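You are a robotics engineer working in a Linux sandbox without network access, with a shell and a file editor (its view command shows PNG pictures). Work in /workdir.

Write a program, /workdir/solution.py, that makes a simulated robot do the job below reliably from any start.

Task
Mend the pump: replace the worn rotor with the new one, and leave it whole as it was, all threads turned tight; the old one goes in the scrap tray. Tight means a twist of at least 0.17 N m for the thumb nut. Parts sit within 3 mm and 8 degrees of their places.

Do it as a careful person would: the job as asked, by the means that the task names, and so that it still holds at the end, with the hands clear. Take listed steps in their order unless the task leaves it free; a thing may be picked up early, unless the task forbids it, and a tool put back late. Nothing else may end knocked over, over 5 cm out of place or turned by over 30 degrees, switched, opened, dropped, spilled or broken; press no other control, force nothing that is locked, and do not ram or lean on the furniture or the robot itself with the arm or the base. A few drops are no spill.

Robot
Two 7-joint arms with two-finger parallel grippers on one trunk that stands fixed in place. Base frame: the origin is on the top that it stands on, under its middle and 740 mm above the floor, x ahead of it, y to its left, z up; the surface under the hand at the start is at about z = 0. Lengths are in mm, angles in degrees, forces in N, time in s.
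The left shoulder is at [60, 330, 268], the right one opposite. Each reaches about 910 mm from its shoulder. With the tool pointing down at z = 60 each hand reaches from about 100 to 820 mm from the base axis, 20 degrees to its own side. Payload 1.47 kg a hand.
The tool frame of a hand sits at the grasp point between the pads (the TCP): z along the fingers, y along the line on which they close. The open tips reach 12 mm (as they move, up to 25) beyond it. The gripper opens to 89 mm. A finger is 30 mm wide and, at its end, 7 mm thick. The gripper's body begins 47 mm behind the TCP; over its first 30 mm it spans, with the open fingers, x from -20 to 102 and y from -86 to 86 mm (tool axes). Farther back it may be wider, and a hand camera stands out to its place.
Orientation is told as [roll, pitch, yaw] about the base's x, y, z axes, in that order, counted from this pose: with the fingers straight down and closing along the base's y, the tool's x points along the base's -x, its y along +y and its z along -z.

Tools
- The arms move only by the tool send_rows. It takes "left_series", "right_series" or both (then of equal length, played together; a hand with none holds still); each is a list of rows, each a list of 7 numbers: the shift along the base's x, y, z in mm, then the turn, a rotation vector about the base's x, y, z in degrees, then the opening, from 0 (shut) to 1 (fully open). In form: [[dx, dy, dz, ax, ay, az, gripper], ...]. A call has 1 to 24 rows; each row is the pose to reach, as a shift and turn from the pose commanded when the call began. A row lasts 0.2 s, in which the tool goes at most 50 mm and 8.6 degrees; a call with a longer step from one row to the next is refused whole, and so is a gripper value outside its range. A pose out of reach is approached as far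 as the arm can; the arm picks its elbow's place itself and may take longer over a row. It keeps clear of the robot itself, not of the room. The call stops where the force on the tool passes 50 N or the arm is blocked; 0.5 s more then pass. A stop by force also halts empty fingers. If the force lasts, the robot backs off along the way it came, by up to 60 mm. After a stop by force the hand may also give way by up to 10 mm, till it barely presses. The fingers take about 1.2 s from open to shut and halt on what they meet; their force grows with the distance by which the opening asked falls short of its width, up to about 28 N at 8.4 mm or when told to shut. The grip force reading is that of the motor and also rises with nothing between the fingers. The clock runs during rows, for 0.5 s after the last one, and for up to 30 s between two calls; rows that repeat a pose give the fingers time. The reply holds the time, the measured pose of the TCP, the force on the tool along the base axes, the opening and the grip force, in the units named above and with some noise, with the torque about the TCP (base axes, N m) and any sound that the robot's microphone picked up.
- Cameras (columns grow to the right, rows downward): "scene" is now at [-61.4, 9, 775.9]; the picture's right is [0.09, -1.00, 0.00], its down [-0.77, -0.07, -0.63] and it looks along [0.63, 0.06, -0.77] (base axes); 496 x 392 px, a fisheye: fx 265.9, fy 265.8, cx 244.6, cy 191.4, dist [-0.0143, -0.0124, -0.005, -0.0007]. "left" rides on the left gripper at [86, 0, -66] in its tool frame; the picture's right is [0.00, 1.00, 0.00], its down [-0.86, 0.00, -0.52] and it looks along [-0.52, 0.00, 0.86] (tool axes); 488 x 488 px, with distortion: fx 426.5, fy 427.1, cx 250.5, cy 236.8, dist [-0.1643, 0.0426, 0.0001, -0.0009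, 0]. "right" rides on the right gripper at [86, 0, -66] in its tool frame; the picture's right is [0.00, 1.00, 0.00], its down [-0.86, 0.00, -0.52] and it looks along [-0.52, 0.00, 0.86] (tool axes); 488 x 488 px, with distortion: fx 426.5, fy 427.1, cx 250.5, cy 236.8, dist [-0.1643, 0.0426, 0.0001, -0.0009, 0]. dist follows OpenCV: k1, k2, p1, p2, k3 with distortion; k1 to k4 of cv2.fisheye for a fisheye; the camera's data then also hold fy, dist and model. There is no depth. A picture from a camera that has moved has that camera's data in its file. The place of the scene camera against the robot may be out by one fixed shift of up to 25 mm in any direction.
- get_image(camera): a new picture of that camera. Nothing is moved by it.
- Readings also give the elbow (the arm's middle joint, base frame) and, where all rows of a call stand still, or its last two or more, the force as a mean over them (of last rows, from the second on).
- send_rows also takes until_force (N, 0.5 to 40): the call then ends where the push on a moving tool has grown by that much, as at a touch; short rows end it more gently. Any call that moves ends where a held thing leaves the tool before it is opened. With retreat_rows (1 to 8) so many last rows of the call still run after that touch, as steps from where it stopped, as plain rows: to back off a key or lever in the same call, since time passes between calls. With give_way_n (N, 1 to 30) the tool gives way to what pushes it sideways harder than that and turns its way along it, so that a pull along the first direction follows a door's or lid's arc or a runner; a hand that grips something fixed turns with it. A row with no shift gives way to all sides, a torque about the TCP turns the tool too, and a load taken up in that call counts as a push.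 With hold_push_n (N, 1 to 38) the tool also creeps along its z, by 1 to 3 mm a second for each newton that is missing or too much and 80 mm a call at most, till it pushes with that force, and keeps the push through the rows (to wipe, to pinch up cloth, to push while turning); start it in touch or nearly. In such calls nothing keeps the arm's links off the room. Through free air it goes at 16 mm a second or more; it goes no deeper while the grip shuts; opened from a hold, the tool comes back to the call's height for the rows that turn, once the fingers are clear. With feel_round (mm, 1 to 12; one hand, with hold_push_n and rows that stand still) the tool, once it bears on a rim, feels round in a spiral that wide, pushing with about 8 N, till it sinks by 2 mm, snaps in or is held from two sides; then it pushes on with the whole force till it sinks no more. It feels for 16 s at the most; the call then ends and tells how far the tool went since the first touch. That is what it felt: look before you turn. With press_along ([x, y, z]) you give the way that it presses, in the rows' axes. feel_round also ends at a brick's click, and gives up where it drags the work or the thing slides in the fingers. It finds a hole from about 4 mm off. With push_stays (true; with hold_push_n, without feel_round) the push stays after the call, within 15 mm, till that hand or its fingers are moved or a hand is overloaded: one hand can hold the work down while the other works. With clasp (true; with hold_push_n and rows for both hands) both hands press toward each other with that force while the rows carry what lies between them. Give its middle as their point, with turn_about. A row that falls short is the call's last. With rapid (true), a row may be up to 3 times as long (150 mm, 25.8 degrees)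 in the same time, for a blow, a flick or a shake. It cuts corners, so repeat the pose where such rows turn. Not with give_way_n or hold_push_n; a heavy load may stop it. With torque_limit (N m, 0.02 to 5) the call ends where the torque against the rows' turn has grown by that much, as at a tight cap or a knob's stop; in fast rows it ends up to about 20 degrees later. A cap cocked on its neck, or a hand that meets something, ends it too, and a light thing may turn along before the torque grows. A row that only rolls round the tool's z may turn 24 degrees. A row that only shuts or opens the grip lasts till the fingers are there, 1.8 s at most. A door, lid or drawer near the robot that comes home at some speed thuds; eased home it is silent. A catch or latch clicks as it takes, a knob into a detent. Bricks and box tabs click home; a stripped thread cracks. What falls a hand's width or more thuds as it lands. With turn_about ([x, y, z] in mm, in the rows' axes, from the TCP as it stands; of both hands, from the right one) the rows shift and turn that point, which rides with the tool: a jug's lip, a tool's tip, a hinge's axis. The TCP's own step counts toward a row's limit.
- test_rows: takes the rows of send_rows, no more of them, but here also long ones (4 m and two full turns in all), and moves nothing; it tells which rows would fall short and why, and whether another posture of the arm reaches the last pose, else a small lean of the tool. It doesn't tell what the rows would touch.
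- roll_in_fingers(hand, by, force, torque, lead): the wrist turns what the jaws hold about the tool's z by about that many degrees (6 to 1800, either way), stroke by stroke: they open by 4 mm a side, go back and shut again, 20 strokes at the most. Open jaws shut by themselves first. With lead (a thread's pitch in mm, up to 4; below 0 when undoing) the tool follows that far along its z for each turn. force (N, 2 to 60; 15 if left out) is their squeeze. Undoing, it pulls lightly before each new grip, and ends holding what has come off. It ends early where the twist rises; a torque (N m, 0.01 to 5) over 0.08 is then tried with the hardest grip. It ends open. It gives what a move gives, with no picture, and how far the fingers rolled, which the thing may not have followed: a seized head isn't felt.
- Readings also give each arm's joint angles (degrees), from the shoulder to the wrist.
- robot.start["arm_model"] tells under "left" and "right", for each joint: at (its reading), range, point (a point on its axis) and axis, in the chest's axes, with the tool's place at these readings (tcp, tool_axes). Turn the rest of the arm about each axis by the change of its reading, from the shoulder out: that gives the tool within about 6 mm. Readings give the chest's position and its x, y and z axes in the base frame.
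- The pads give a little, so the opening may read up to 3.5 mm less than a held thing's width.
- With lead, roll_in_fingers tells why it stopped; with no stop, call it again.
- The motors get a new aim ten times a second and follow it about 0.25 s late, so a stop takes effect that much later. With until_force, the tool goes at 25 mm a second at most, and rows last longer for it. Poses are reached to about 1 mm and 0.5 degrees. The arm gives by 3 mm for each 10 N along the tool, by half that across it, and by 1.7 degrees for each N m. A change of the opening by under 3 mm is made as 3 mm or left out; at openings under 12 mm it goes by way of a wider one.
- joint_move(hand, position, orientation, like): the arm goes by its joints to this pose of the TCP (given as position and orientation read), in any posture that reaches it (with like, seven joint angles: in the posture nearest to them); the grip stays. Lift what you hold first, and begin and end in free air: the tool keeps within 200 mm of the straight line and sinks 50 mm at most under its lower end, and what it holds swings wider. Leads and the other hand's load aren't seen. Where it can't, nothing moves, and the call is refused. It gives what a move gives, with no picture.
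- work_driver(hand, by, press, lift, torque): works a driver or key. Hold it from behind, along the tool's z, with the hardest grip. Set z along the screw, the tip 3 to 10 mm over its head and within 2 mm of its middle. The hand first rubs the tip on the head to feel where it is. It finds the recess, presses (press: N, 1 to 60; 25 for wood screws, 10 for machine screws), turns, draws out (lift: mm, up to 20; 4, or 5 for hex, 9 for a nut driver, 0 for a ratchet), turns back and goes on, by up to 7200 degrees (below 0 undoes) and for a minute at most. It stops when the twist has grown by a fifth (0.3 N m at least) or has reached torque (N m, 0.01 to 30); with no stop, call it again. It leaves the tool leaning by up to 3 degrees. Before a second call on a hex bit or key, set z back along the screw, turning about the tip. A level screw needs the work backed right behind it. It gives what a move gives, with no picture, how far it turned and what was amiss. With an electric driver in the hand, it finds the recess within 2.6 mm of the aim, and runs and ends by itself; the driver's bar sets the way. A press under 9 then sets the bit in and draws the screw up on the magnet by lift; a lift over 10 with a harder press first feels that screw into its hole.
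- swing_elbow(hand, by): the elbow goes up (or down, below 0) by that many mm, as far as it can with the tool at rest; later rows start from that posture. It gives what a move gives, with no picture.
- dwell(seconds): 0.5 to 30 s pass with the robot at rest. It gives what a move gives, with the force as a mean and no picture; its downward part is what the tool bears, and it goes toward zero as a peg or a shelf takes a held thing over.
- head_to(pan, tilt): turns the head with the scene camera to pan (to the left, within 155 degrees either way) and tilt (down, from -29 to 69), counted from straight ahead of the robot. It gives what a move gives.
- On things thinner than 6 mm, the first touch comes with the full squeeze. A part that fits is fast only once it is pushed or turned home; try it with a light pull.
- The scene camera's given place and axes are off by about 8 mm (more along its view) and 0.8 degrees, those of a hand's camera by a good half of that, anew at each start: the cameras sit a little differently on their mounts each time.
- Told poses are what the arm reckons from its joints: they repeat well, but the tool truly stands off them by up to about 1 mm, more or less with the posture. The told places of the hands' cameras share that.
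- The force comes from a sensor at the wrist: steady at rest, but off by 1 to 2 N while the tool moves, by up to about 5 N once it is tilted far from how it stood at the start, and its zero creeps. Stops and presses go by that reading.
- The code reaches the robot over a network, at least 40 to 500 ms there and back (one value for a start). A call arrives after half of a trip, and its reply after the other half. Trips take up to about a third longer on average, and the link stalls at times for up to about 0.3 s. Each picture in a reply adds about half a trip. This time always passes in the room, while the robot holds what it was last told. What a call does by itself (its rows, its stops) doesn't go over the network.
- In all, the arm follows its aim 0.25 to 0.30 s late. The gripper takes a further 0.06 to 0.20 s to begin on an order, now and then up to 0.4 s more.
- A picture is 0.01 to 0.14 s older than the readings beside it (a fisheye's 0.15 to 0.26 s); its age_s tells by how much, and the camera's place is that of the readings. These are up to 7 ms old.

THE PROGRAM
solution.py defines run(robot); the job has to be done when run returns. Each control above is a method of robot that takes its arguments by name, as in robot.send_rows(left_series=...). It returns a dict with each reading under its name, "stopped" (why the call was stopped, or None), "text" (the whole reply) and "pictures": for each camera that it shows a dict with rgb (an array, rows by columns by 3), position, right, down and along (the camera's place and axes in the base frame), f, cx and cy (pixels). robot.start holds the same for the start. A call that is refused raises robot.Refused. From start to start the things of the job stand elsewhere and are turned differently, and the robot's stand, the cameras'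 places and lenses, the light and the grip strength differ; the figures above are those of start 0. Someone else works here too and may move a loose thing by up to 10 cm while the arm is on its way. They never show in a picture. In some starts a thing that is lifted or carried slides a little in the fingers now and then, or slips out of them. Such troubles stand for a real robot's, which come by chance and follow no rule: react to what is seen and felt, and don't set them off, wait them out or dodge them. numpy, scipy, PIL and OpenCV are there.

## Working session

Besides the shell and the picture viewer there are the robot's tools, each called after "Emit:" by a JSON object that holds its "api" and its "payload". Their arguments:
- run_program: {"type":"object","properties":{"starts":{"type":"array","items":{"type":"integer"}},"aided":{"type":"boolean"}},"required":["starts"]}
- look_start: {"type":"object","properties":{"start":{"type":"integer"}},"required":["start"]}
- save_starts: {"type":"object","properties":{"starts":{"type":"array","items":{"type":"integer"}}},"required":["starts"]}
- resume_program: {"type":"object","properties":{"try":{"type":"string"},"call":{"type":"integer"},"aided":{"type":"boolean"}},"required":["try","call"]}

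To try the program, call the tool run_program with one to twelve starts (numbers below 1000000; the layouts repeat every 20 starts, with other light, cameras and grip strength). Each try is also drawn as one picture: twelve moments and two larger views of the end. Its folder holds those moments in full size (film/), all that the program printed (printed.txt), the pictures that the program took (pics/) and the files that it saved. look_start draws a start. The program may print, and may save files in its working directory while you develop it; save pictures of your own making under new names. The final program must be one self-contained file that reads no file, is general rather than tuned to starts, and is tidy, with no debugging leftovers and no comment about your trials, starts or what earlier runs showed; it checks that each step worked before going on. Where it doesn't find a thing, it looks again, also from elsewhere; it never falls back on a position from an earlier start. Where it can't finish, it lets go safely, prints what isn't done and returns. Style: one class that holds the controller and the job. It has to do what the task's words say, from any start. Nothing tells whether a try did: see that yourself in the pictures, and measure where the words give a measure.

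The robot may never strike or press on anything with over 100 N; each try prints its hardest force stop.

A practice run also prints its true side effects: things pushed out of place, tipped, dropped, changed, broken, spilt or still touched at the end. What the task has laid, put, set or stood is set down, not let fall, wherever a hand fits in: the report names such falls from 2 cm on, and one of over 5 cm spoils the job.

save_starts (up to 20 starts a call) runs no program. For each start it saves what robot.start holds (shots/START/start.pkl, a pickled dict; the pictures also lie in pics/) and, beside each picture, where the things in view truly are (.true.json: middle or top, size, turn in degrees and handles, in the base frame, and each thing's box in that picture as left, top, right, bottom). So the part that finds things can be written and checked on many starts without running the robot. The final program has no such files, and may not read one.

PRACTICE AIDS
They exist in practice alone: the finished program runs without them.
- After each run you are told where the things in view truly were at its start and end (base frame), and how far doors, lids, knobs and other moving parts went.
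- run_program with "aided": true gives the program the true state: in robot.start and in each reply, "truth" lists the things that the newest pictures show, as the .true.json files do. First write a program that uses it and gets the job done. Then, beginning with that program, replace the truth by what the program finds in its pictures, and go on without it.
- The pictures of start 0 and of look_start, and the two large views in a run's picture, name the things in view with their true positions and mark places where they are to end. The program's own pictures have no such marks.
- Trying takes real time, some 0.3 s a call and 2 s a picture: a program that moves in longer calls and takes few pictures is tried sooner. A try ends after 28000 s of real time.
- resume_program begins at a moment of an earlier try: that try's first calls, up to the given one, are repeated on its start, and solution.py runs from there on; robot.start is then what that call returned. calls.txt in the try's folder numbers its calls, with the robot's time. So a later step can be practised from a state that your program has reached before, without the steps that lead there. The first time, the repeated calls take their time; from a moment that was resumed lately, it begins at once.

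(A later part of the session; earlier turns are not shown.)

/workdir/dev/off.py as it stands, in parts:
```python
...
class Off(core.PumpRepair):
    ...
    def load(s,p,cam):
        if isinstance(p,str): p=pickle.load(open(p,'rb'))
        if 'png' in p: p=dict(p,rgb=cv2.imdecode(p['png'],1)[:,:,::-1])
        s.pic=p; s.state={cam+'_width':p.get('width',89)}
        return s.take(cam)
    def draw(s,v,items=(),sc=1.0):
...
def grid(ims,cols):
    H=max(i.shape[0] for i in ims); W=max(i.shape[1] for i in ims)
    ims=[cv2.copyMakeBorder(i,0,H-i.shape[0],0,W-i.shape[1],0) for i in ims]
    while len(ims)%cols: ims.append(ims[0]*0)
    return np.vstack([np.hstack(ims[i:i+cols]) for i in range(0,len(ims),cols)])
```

```bash
cd /workdir; for s in 0 5 11; do grep CAL runs/008_start$s/log.txt | tail -1; sed -n '/unscrew right/,/take_off cover/p' runs/008_start$s/log.txt | grep -v "w 3[45]" | cut -c1-170 | head -32; done; cat > dev/show.py <<'E'
from off import *
# show.py run idx... : draws pictures with the true parts' outlines (calibrated mount)
o=Off(); P=pickle.load(open(f'/workdir/runs/{sys.argv[1]}/pics.pkl','rb')); ims=[]
sc=float(sys.argv[2]); cols=int(sys.argv[3])
for i in sys.argv[4:]:
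    p=P[int(i)]; o.mount[p['cam']]=p['mount']; v=o.load(p,p['cam']); im=o.draw(v,[],sc); cv2.putText(im,f'{sys.argv[1]} #{i}',(3,14),0,0.5,(0,255,0),1); ims.append(im)
cv2.imwrite('/workdir/dev/a.png',grid(ims,cols))
E
python3 dev/show.py 008_start5 1.1 3 12 13 16 17 18 19
```

```text
  29   56.2 CAL right mount [3.6 3.6 4.3 0.2 -0.1 0.2] pump [309.4 0.4 0.0 0.1 0.0 0.0] q 0.89
  29   56.2 >> unscrew right nut
  34   77.0 send_rows r  p [311.0 -52.0 108.2] o [-0.1 -0.2 0.0] F [4.1 -1.7 -0.1] M [-0.02 -0.07 -0.02] w 25.0 g 27.9 j [23 -8 26 146 5 40 -136] 
  36   85.1 send_rows r  p [310.9 -52.0 108.6] o [-0.2 -0.2 0.3] F [6.0 -0.6 0.2] M [-0.06 -0.03 -0.01] w 24.6 g 27.4 j [25 -8 23 146 4 41 -135] 
  38   93.6 send_rows r  p [311.2 -51.9 109.4] o [0.1 -0.3 0.5] F [4.8 -1.4 -0.1] M [-0.15 -0.20 -0.02] w 24.6 g 28.3 j [27 -8 21 146 4 40 -135] 
  40  102.1 send_rows r  p [311.1 -52.1 109.9] o [-0.1 -0.2 0.1] F [5.0 -2.1 0.0] M [-0.03 -0.20 -0.02] w 25.0 g 27.8 j [30 -8 18 146 3 41 -134] 
  42  110.4 send_rows r  p [310.9 -51.9 110.4] o [0.1 -0.3 0.0] F [5.3 -1.8 0.3] M [-0.11 -0.10 -0.01] w 25.0 g 27.7 j [33 -8 16 146 3 41 -134] 
  44  118.6 send_rows r  p [310.4 -51.8 110.6] o [-0.2 -0.1 0.1] F [3.3 -2.3 -0.2] M [-0.14 -0.06 -0.02] w 25.0 g 27.5 j [34 -7 14 146 2 41 -134] 
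  46  126.5 send_rows r  p [310.8 -52.1 111.6] o [0.0 -0.3 0.2] F [3.4 -2.0 0.5] M [-0.12 0.01 -0.02] w 24.6 g 28.1 j [35 -8 14 146 2 41 -134] 
  48  134.8 send_rows r  p [310.9 -51.9 112.2] o [0.1 -0.1 0.2] F [2.3 -2.2 0.6] M [-0.08 -0.04 -0.02] w 24.6 g 27.8 j [35 -8 13 146 2 41 -134] 
  50  142.7 send_rows r  p [310.8 -51.7 112.7] o [-0.1 -0.2 0.2] F [2.5 -2.3 0.1] M [-0.06 -0.12 0.00] w 25.0 g 28.2 j [36 -8 12 146 2 41 -134] 
  51  144.1 send_rows r {'until_force': 5} p [310.4 -51.4 115.5] o [-0.2 -0.1 0.2] F [2.9 -1.8 -1.4] M [-0.10 -0.12 0.00] w 25.0 g 27.9 j [36 -8 12 146 2 42 -134] 
  52  146.1 send_rows r {'until_force': 15} p [309.5 -51.1 143.0] o [0.0 -0.1 0.2] F [0.3 0.3 0.0] M [-0.04 0.04 -0.01] w 25.0 g 28.5 j [36 -12 12 144 3 47 -134] 
  52  146.1 >> set_down [190  42] 15.133250232795092
  53  147.2 send_rows r  p [309.2 -51.5 149.9] o [0.0 -0.1 0.2] F [0.0 0.1 0.0] M [-0.02 -0.01 0.00] w 25.0 g 27.9 j [36 -12 12 144 3 48 -135] 
  54  149.0 send_rows r  p [188.8 42.9 149.8] o [0.1 -0.1 15.1] F [0.0 0.2 -0.1] M [-0.03 -0.01 0.00] w 25.0 g 27.5 j [47 -9 24 140 5 48 -128] 
  55  150.4 send_rows r  p [189.7 43.0 70.2] o [0.2 -0.1 15.0] F [-0.2 0.0 0.0] M [0.00 -0.04 0.00] w 25.0 g 27.5 j [46 2 24 144 -2 34 -123] 
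  56  154.5 send_rows r {'until_force': 3} p [189.9 41.9 28.8] o [0.1 -0.1 15.0] F [0.1 0.7 0.4] M [-0.08 0.00 0.00] w 25.0 g 27.8 j [47 10 23 145 -9 26 -118] stopped in 
  57  155.9 send_rows r  p [189.8 41.9 28.8] o [0.1 -0.1 15.0] F [0.1 0.5 0.1] M [-0.08 0.01 0.00] w 44.9 g 0.0 j [47 10 23 145 -9 26 -118] 
  58  157.2 send_rows r  p [189.3 42.1 88.4] o [0.2 -0.2 15.0] F [-0.2 0.3 0.3] M [-0.04 -0.04 -0.01] w 44.9 g 0.0 j [45 -1 26 144 1 37 -125] 
  58  157.2 >> take_off left nut
  58  157.2 >> unscrew left nut
  59  158.4 send_rows r  p [189.5 41.9 149.8] o [0.2 -0.2 15.0] F [0.1 0.1 0.1] M [-0.02 0.00 0.00] w 44.9 g 0.1 j [46 -9 25 140 5 48 -128] 
  63  170.3 send_rows r  p [310.6 52.2 108.3] o [-0.3 -0.1 9.0] F [4.8 -0.6 0.2] M [-0.05 0.07 0.00] w 24.2 g 28.4 j [26 9 32 129 -7 44 -127] 
  65  178.9 send_rows r  p [310.7 52.2 108.8] o [-0.1 -0.2 8.9] F [3.7 -1.5 0.3] M [-0.03 -0.06 0.00] w 24.6 g 27.9 j [23 9 34 129 -8 44 -126] 
  67  186.7 send_rows r  p [310.7 52.0 109.0] o [-0.2 -0.2 8.7] F [4.3 -0.8 0.4] M [-0.02 0.01 -0.03] w 25.0 g 27.8 j [26 9 31 129 -7 44 -127] 
  69  195.3 send_rows r  p [310.8 52.1 109.9] o [-0.1 -0.2 9.0] F [5.2 0.8 0.3] M [-0.06 0.00 -0.02] w 25.0 g 27.9 j [23 9 34 129 -7 44 -127] 
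  71  203.6 send_rows r  p [310.5 52.4 110.3] o [-0.2 -0.1 9.0] F [3.2 -1.1 0.5] M [-0.27 -0.01 -0.01] w 25.0 g 28.1 j [21 9 36 129 -8 44 -126] 
  73  211.5 send_rows r  p [310.9 52.3 111.1] o [-0.2 -0.2 8.8] F [4.7 0.8 0.0] M [-0.08 -0.09 -0.03] w 24.2 g 27.8 j [20 9 37 129 -8 44 -126] 
  75  219.7 send_rows r  p [310.7 52.4 111.5] o [-0.2 -0.3 9.0] F [3.8 -0.2 0.1] M [-0.09 -0.06 -0.02] w 24.6 g 27.9 j [19 9 38 129 -8 44 -126] 
  77  227.3 send_rows r  p [310.6 52.4 112.3] o [-0.2 -0.2 9.0] F [2.5 -1.6 0.8] M [-0.13 -0.01 -0.02] w 25.0 g 28.1 j [19 9 38 129 -8 44 -126] 
  79  235.2 send_rows r  p [310.5 52.2 113.4] o [-0.1 -0.1 9.0] F [4.0 -0.1 0.0] M [-0.06 -0.12 0.00] w 25.0 g 28.1 j [19 9 39 129 -8 44 -126] 
  80  236.7 send_rows r {'until_force': 5} p [310.3 52.1 116.5] o [0.0 -0.2 9.4] F [2.9 0.1 -1.4] M [-0.07 -0.05 -0.01] w 25.0 g 28.0 j [18 8 39 129 -8 45 -127] 
  29   54.0 CAL right mount [4.3 -2.8 3.2 -0.1 -0.2 -0.1] pump [310.3 -49.9 0.0 -0.1 0.0 0.0] q 0.92
  29   54.0 >> unscrew right nut
  34   72.6 send_rows r  p [310.0 -102.1 107.9] o [0.1 0.2 -5.6] F [-0.1 -0.9 0.8] M [0.01 -0.01 0.02] w 24.8 g 28.0 j [18 -15 25 153 10 41 -140] 
  35   76.3 send_rows r  p [309.9 -102.0 107.7] o [0.0 0.0 90.1] F [0.0 -0.1 0.1] M [0.03 0.01 -0.01] w 36.0 g 0.0 j [-26 -36 69 150 43 53 99] 
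  36   80.2 send_rows r  p [310.1 -102.1 108.4] o [0.1 0.0 -5.5] F [-0.9 -0.7 0.3] M [0.13 0.01 0.00] w 24.8 g 27.6 j [20 -15 23 153 9 41 -139] 
  38   87.6 send_rows r  p [310.5 -102.2 109.8] o [0.1 -0.1 -5.4] F [-1.1 -1.4 1.4] M [0.16 -0.03 0.02] w 24.4 g 27.7 j [20 -15 23 153 9 41 -139] 
  40   95.4 send_rows r  p [310.3 -101.9 110.2] o [0.0 -0.1 -5.4] F [-0.1 -0.3 0.2] M [-0.02 0.02 0.01] w 24.4 g 27.9 j [20 -15 23 153 9 41 -139] 
  42  103.0 send_rows r  p [310.7 -102.0 110.3] o [0.0 -0.3 -5.3] F [2.4 -1.3 0.2] M [0.08 0.03 -0.02] w 24.8 g 27.2 j [20 -15 23 153 9 41 -139] 
  44  110.6 send_rows r  p [310.5 -102.1 111.2] o [0.0 -0.1 -5.7] F [0.1 -0.6 0.5] M [0.01 0.03 -0.04] w 24.8 g 27.8 j [21 -15 22 153 8 41 -138] 
  45  114.1 send_rows r  p [309.9 -102.0 110.7] o [0.2 0.0 90.2] F [0.1 0.0 0.3] M [0.00 0.02 -0.03] w 36.0 g 0.0 j [-25 -35 68 150 42 53 100] 
  46  118.1 send_rows r  p [309.8 -102.2 111.7] o [0.2 -0.2 -5.6] F [0.0 0.3 0.1] M [0.03 0.01 -0.03] w 24.8 g 27.9 j [20 -16 22 153 9 41 -139] 
  47  121.8 send_rows r  p [310.0 -102.2 111.7] o [0.0 -0.1 90.2] F [0.2 0.1 -0.1] M [0.01 0.04 0.00] w 36.0 g 0.0 j [-24 -34 67 150 41 52 101] 
  48  125.7 send_rows r  p [310.0 -102.2 112.3] o [0.2 0.1 -5.4] F [0.2 -0.5 0.4] M [-0.03 0.04 -0.04] w 24.4 g 28.3 j [22 -16 21 153 9 42 -139] 
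  50  133.2 send_rows r  p [310.1 -101.7 113.0] o [0.2 0.0 -5.5] F [0.0 0.0 0.3] M [0.01 0.01 -0.01] w 24.4 g 28.0 j [23 -16 20 153 8 42 -138] 
  51  134.5 send_rows r {'until_force': 5} p [309.7 -101.9 116.3] o [0.2 -0.1 -5.6] F [0.2 -0.2 -0.1] M [0.03 0.04 -0.02] w 24.4 g 27.7 j [20 -16 23 153 9 42 -139] 
  52  136.4 send_rows r {'until_force': 15} p [309.9 -101.6 142.4] o [0.2 0.0 -5.6] F [0.4 -0.3 -0.1] M [0.05 0.07 -0.01] w 24.4 g 28.5 j [21 -20 22 151 10 48 -140] 
  52  136.4 >> set_down [ 190 -102] -5.646598681347548
  53  137.3 send_rows r  p [309.7 -101.9 150.6] o [0.2 -0.1 -5.6] F [0.3 -0.3 0.3] M [0.04 0.05 0.00] w 24.4 g 28.2 j [21 -21 21 150 10 50 -140] 
  54  138.8 send_rows r  p [189.5 -101.8 149.6] o [0.2 -0.1 -5.6] F [0.3 -0.4 0.0] M [0.05 0.04 -0.01] w 24.4 g 27.9 j [34 -42 27 163 21 58 -131] 
  55  140.1 send_rows r  p [189.8 -101.8 71.2] o [0.2 -0.1 -5.6] F [0.4 -0.1 0.2] M [0.02 0.06 -0.02] w 24.4 g 27.7 j [34 -27 32 169 24 37 -131] 
  56  144.1 send_rows r {'until_force': 3} p [189.7 -101.8 28.5] o [0.2 -0.1 -5.6] F [0.3 -0.1 1.0] M [-0.02 0.06 -0.01] w 24.4 g 28.4 j [32 -14 35 170 22 23 -129] stoppe
  57  145.3 send_rows r  p [189.6 -101.8 28.4] o [0.2 0.0 -5.6] F [0.3 -0.2 0.3] M [0.03 0.04 -0.01] w 44.4 g 0.0 j [32 -14 35 170 22 23 -129] 
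  58  146.5 send_rows r  p [189.2 -101.7 88.7] o [0.2 -0.1 -5.6] F [0.2 -0.2 0.2] M [0.01 0.05 0.00] w 44.4 g 0.0 j [35 -31 30 168 23 42 -130] 
  58  146.5 >> take_off left nut
  58  146.5 >> unscrew left nut
  59  147.6 send_rows r  p [189.9 -101.9 149.7] o [0.3 -0.1 -5.6] F [0.1 -0.3 0.4] M [0.04 0.03 0.00] w 44.4 g 0.0 j [36 -41 25 163 20 57 -130] 
  63  159.2 send_rows r  p [310.0 1.9 108.3] o [0.0 -0.1 5.3] F [-0.5 -2.0 2.4] M [0.13 -0.03 -0.01] w 24.4 g 27.7 j [12 1 41 138 -1 41 -132] 
  65  166.4 send_rows r  p [310.2 2.0 108.5] o [-0.1 0.1 4.9] F [0.6 0.5 0.0] M [0.00 0.11 0.01] w 24.4 g 27.8 j [17 1 36 138 -0 42 -132] 
  67  173.6 send_rows r  p [310.3 2.3 109.4] o [-0.2 0.0 4.9] F [0.3 -0.3 0.2] M [0.03 0.08 0.02] w 24.8 g 27.7 j [20 0 33 138 -1 42 -131] 
  69  180.9 send_rows r  p [310.3 2.1 109.6] o [0.2 -0.1 5.0] F [0.2 -0.2 0.1] M [0.01 0.05 0.00] w 24.8 g 27.7 j [22 0 31 138 -0 41 -132] 
  70  184.6 send_rows r  p [310.2 2.5 109.9] o [-0.1 -0.1 100.8] F [0.2 -0.2 0.0] M [0.03 0.05 -0.01] w 36.0 g 0.2 j [24 0 29 138 -0 42 132] 
  71  188.5 send_rows r  p [310.0 1.9 110.2] o [0.0 0.0 5.0] F [0.4 0.1 0.3] M [-0.01 0.06 0.00] w 24.8 g 28.4 j [24 0 30 138 -0 42 -132] 
  72  192.2 send_rows r  p [310.4 2.0 110.3] o [0.0 -0.2 100.6] F [0.1 -0.2 0.1] M [0.03 0.02 -0.02] w 36.0 g 0.0 j [25 0 28 138 0 42 132] 
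  29   57.7 CAL right mount [-3.3 -2.0 5.1 0.2 0.3 -0.2] pump [310.4 -0.8 0.0 -0.1 0.0 0.0] q 0.88
  29   57.7 >> unscrew right nut
  34   77.9 send_rows r  p [309.1 -52.2 108.1] o [0.1 0.2 0.4] F [-2.4 2.3 1.7] M [-0.03 0.03 0.01] w 24.7 g 27.9 j [23 -8 25 146 5 41 -136] 
  36   85.6 send_rows r  p [309.3 -52.2 108.8] o [0.2 0.2 0.2] F [-2.1 2.9 0.9] M [0.03 0.17 -0.03] w 24.4 g 27.9 j [24 -8 24 147 5 41 -136] 
  38   93.2 send_rows r  p [309.2 -52.3 109.2] o [-0.1 0.2 0.2] F [-3.0 3.0 0.5] M [-0.12 -0.04 -0.02] w 24.4 g 28.1 j [24 -8 24 146 5 41 -136] 
  40  101.3 send_rows r  p [309.7 -52.3 109.7] o [0.0 0.2 0.3] F [-2.9 3.4 0.7] M [-0.06 0.00 -0.02] w 24.7 g 28.1 j [26 -8 22 146 5 41 -136] 
  42  109.3 send_rows r  p [309.3 -52.3 110.5] o [0.2 0.1 0.3] F [-2.8 2.1 1.2] M [-0.04 0.01 -0.04] w 24.7 g 28.1 j [28 -8 21 146 4 41 -136] 
  44  117.5 send_rows r  p [309.0 -52.3 110.7] o [0.3 0.2 0.3] F [-3.5 1.9 0.5] M [0.01 0.07 -0.04] w 24.7 g 27.5 j [28 -8 20 146 5 41 -136] 
  46  125.4 send_rows r  p [309.3 -52.1 111.4] o [0.1 0.1 0.2] F [-3.0 2.4 1.3] M [-0.01 0.01 -0.04] w 24.4 g 27.8 j [28 -8 20 146 4 41 -136] 
  48  133.5 send_rows r  p [309.0 -52.2 112.0] o [-0.1 0.2 0.3] F [-2.6 2.7 0.6] M [0.01 -0.06 -0.03] w 23.9 g 27.6 j [31 -8 17 146 4 42 -135] 
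  50  141.2 send_rows r  p [309.4 -52.6 112.5] o [0.2 -0.1 0.5] F [-2.2 2.5 -0.1] M [0.04 0.04 -0.01] w 24.7 g 28.2 j [31 -8 18 147 4 41 -135] 
  51  142.6 send_rows r {'until_force': 5} p [309.4 -52.7 115.7] o [0.1 -0.1 0.0] F [-2.4 0.7 -0.7] M [0.01 0.06 -0.02] w 24.7 g 28.2 j [30 -9 18 146 4 42 -135] 
  52  144.6 send_rows r {'until_force': 15} p [310.5 -53.1 142.4] o [0.1 -0.2 -0.1] F [0.4 0.4 -0.1] M [-0.06 0.05 -0.01] w 24.7 g 27.6 j [31 -12 17 144 5 47 -136] 
  52  144.6 >> set_down [190  42] 14.923323883925804
  53  145.7 send_rows r  p [310.3 -53.2 150.0] o [0.1 -0.2 -0.1] F [0.0 0.3 0.2] M [-0.04 0.00 -0.02] w 24.7 g 28.1 j [31 -13 17 144 5 48 -136] 
  54  147.6 send_rows r  p [189.3 41.9 150.3] o [0.1 0.1 14.8] F [-0.1 0.0 0.1] M [0.00 0.01 -0.01] w 24.7 g 27.4 j [42 -10 29 140 6 49 -129] 
  55  149.0 send_rows r  p [190.1 42.0 71.0] o [0.2 0.2 14.8] F [-0.2 0.3 0.4] M [-0.04 -0.03 -0.02] w 24.7 g 27.9 j [41 2 30 144 -2 34 -123] 
  56  153.0 send_rows r {'until_force': 3} p [190.5 41.6 28.9] o [0.1 0.2 14.8] F [-0.4 -0.1 1.0] M [0.00 -0.09 -0.02] w 24.7 g 28.2 j [42 10 28 145 -10 26 -117] stopped 
  57  154.4 send_rows r  p [190.5 41.6 28.8] o [0.1 0.2 14.8] F [-0.4 0.1 0.4] M [-0.01 -0.07 -0.02] w 44.7 g 0.1 j [42 10 28 145 -10 26 -117] 
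  58  155.8 send_rows r  p [189.7 41.7 88.4] o [0.2 0.1 14.8] F [-0.5 -0.3 0.4] M [0.04 -0.07 -0.01] w 44.7 g 0.0 j [40 -1 31 144 1 37 -125] 
  58  155.8 >> take_off left nut
  58  155.8 >> unscrew left nut
  59  157.0 send_rows r  p [189.3 41.9 150.1] o [0.2 0.1 14.8] F [-0.2 0.3 0.3] M [-0.03 -0.03 -0.02] w 44.7 g 0.0 j [40 -10 30 140 7 49 -129] 
  63  169.1 send_rows r  p [309.3 51.8 108.0] o [0.1 0.1 8.9] F [-1.2 3.2 0.4] M [-0.04 -0.04 -0.03] w 23.9 g 27.9 j [17 10 41 130 -9 44 -126] 
  65  176.7 send_rows r  p [309.3 51.8 108.2] o [-0.2 0.1 8.9] F [-1.9 2.9 0.5] M [-0.12 -0.05 -0.03] w 24.4 g 27.9 j [17 10 40 129 -9 44 -125] 
  67  184.5 send_rows r  p [309.5 51.7 109.4] o [-0.1 0.2 8.9] F [-2.0 2.2 0.9] M [0.03 0.03 0.00] w 24.7 g 27.7 j [17 10 40 129 -9 44 -126] 
  69  192.1 send_rows r  p [309.1 51.6 109.3] o [0.2 0.0 9.2] F [-2.2 3.0 0.8] M [0.00 0.02 -0.03] w 24.7 g 28.0 j [17 9 40 130 -8 43 -126] 
  71  199.8 send_rows r  p [309.0 51.7 110.1] o [0.0 0.2 9.1] F [-2.1 2.4 0.1] M [0.08 -0.03 -0.03] w 24.7 g 28.1 j [17 9 40 129 -8 44 -126] 
  73  208.0 send_rows r  p [309.3 51.6 110.8] o [0.3 0.2 8.8] F [-2.4 2.1 0.8] M [0.03 -0.01 0.00] w 24.4 g 27.8 j [17 9 40 130 -8 44 -126] 
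  75  215.9 send_rows r  p [309.3 51.6 111.4] o [-0.1 0.2 8.8] F [-2.2 2.4 0.4] M [-0.02 0.07 -0.03] w 24.4 g 27.8 j [18 9 40 129 -8 44 -126] 
  77  223.7 send_rows r  p [309.2 51.6 111.8] o [0.1 0.2 8.8] F [-2.3 2.0 0.7] M [-0.06 0.02 -0.03] w 24.7 g 27.8 j [18 9 40 129 -8 44 -126] 
  79  231.5 send_rows r  p [309.3 51.3 112.2] o [0.1 0.0 8.8] F [-2.1 0.4 0.2] M [0.01 0.09 -0.02] w 24.7 g 27.8 j [18 9 40 129 -8 44 -126] 
  80  232.9 send_rows r {'until_force': 5} p [309.9 51.5 115.6] o [0.2 0.1 8.9] F [-2.7 0.9 -0.7] M [0.02 0.03 -0.02] w 24.7 g 28.0 j [18 8 40 129 -7 45 -127] 
```

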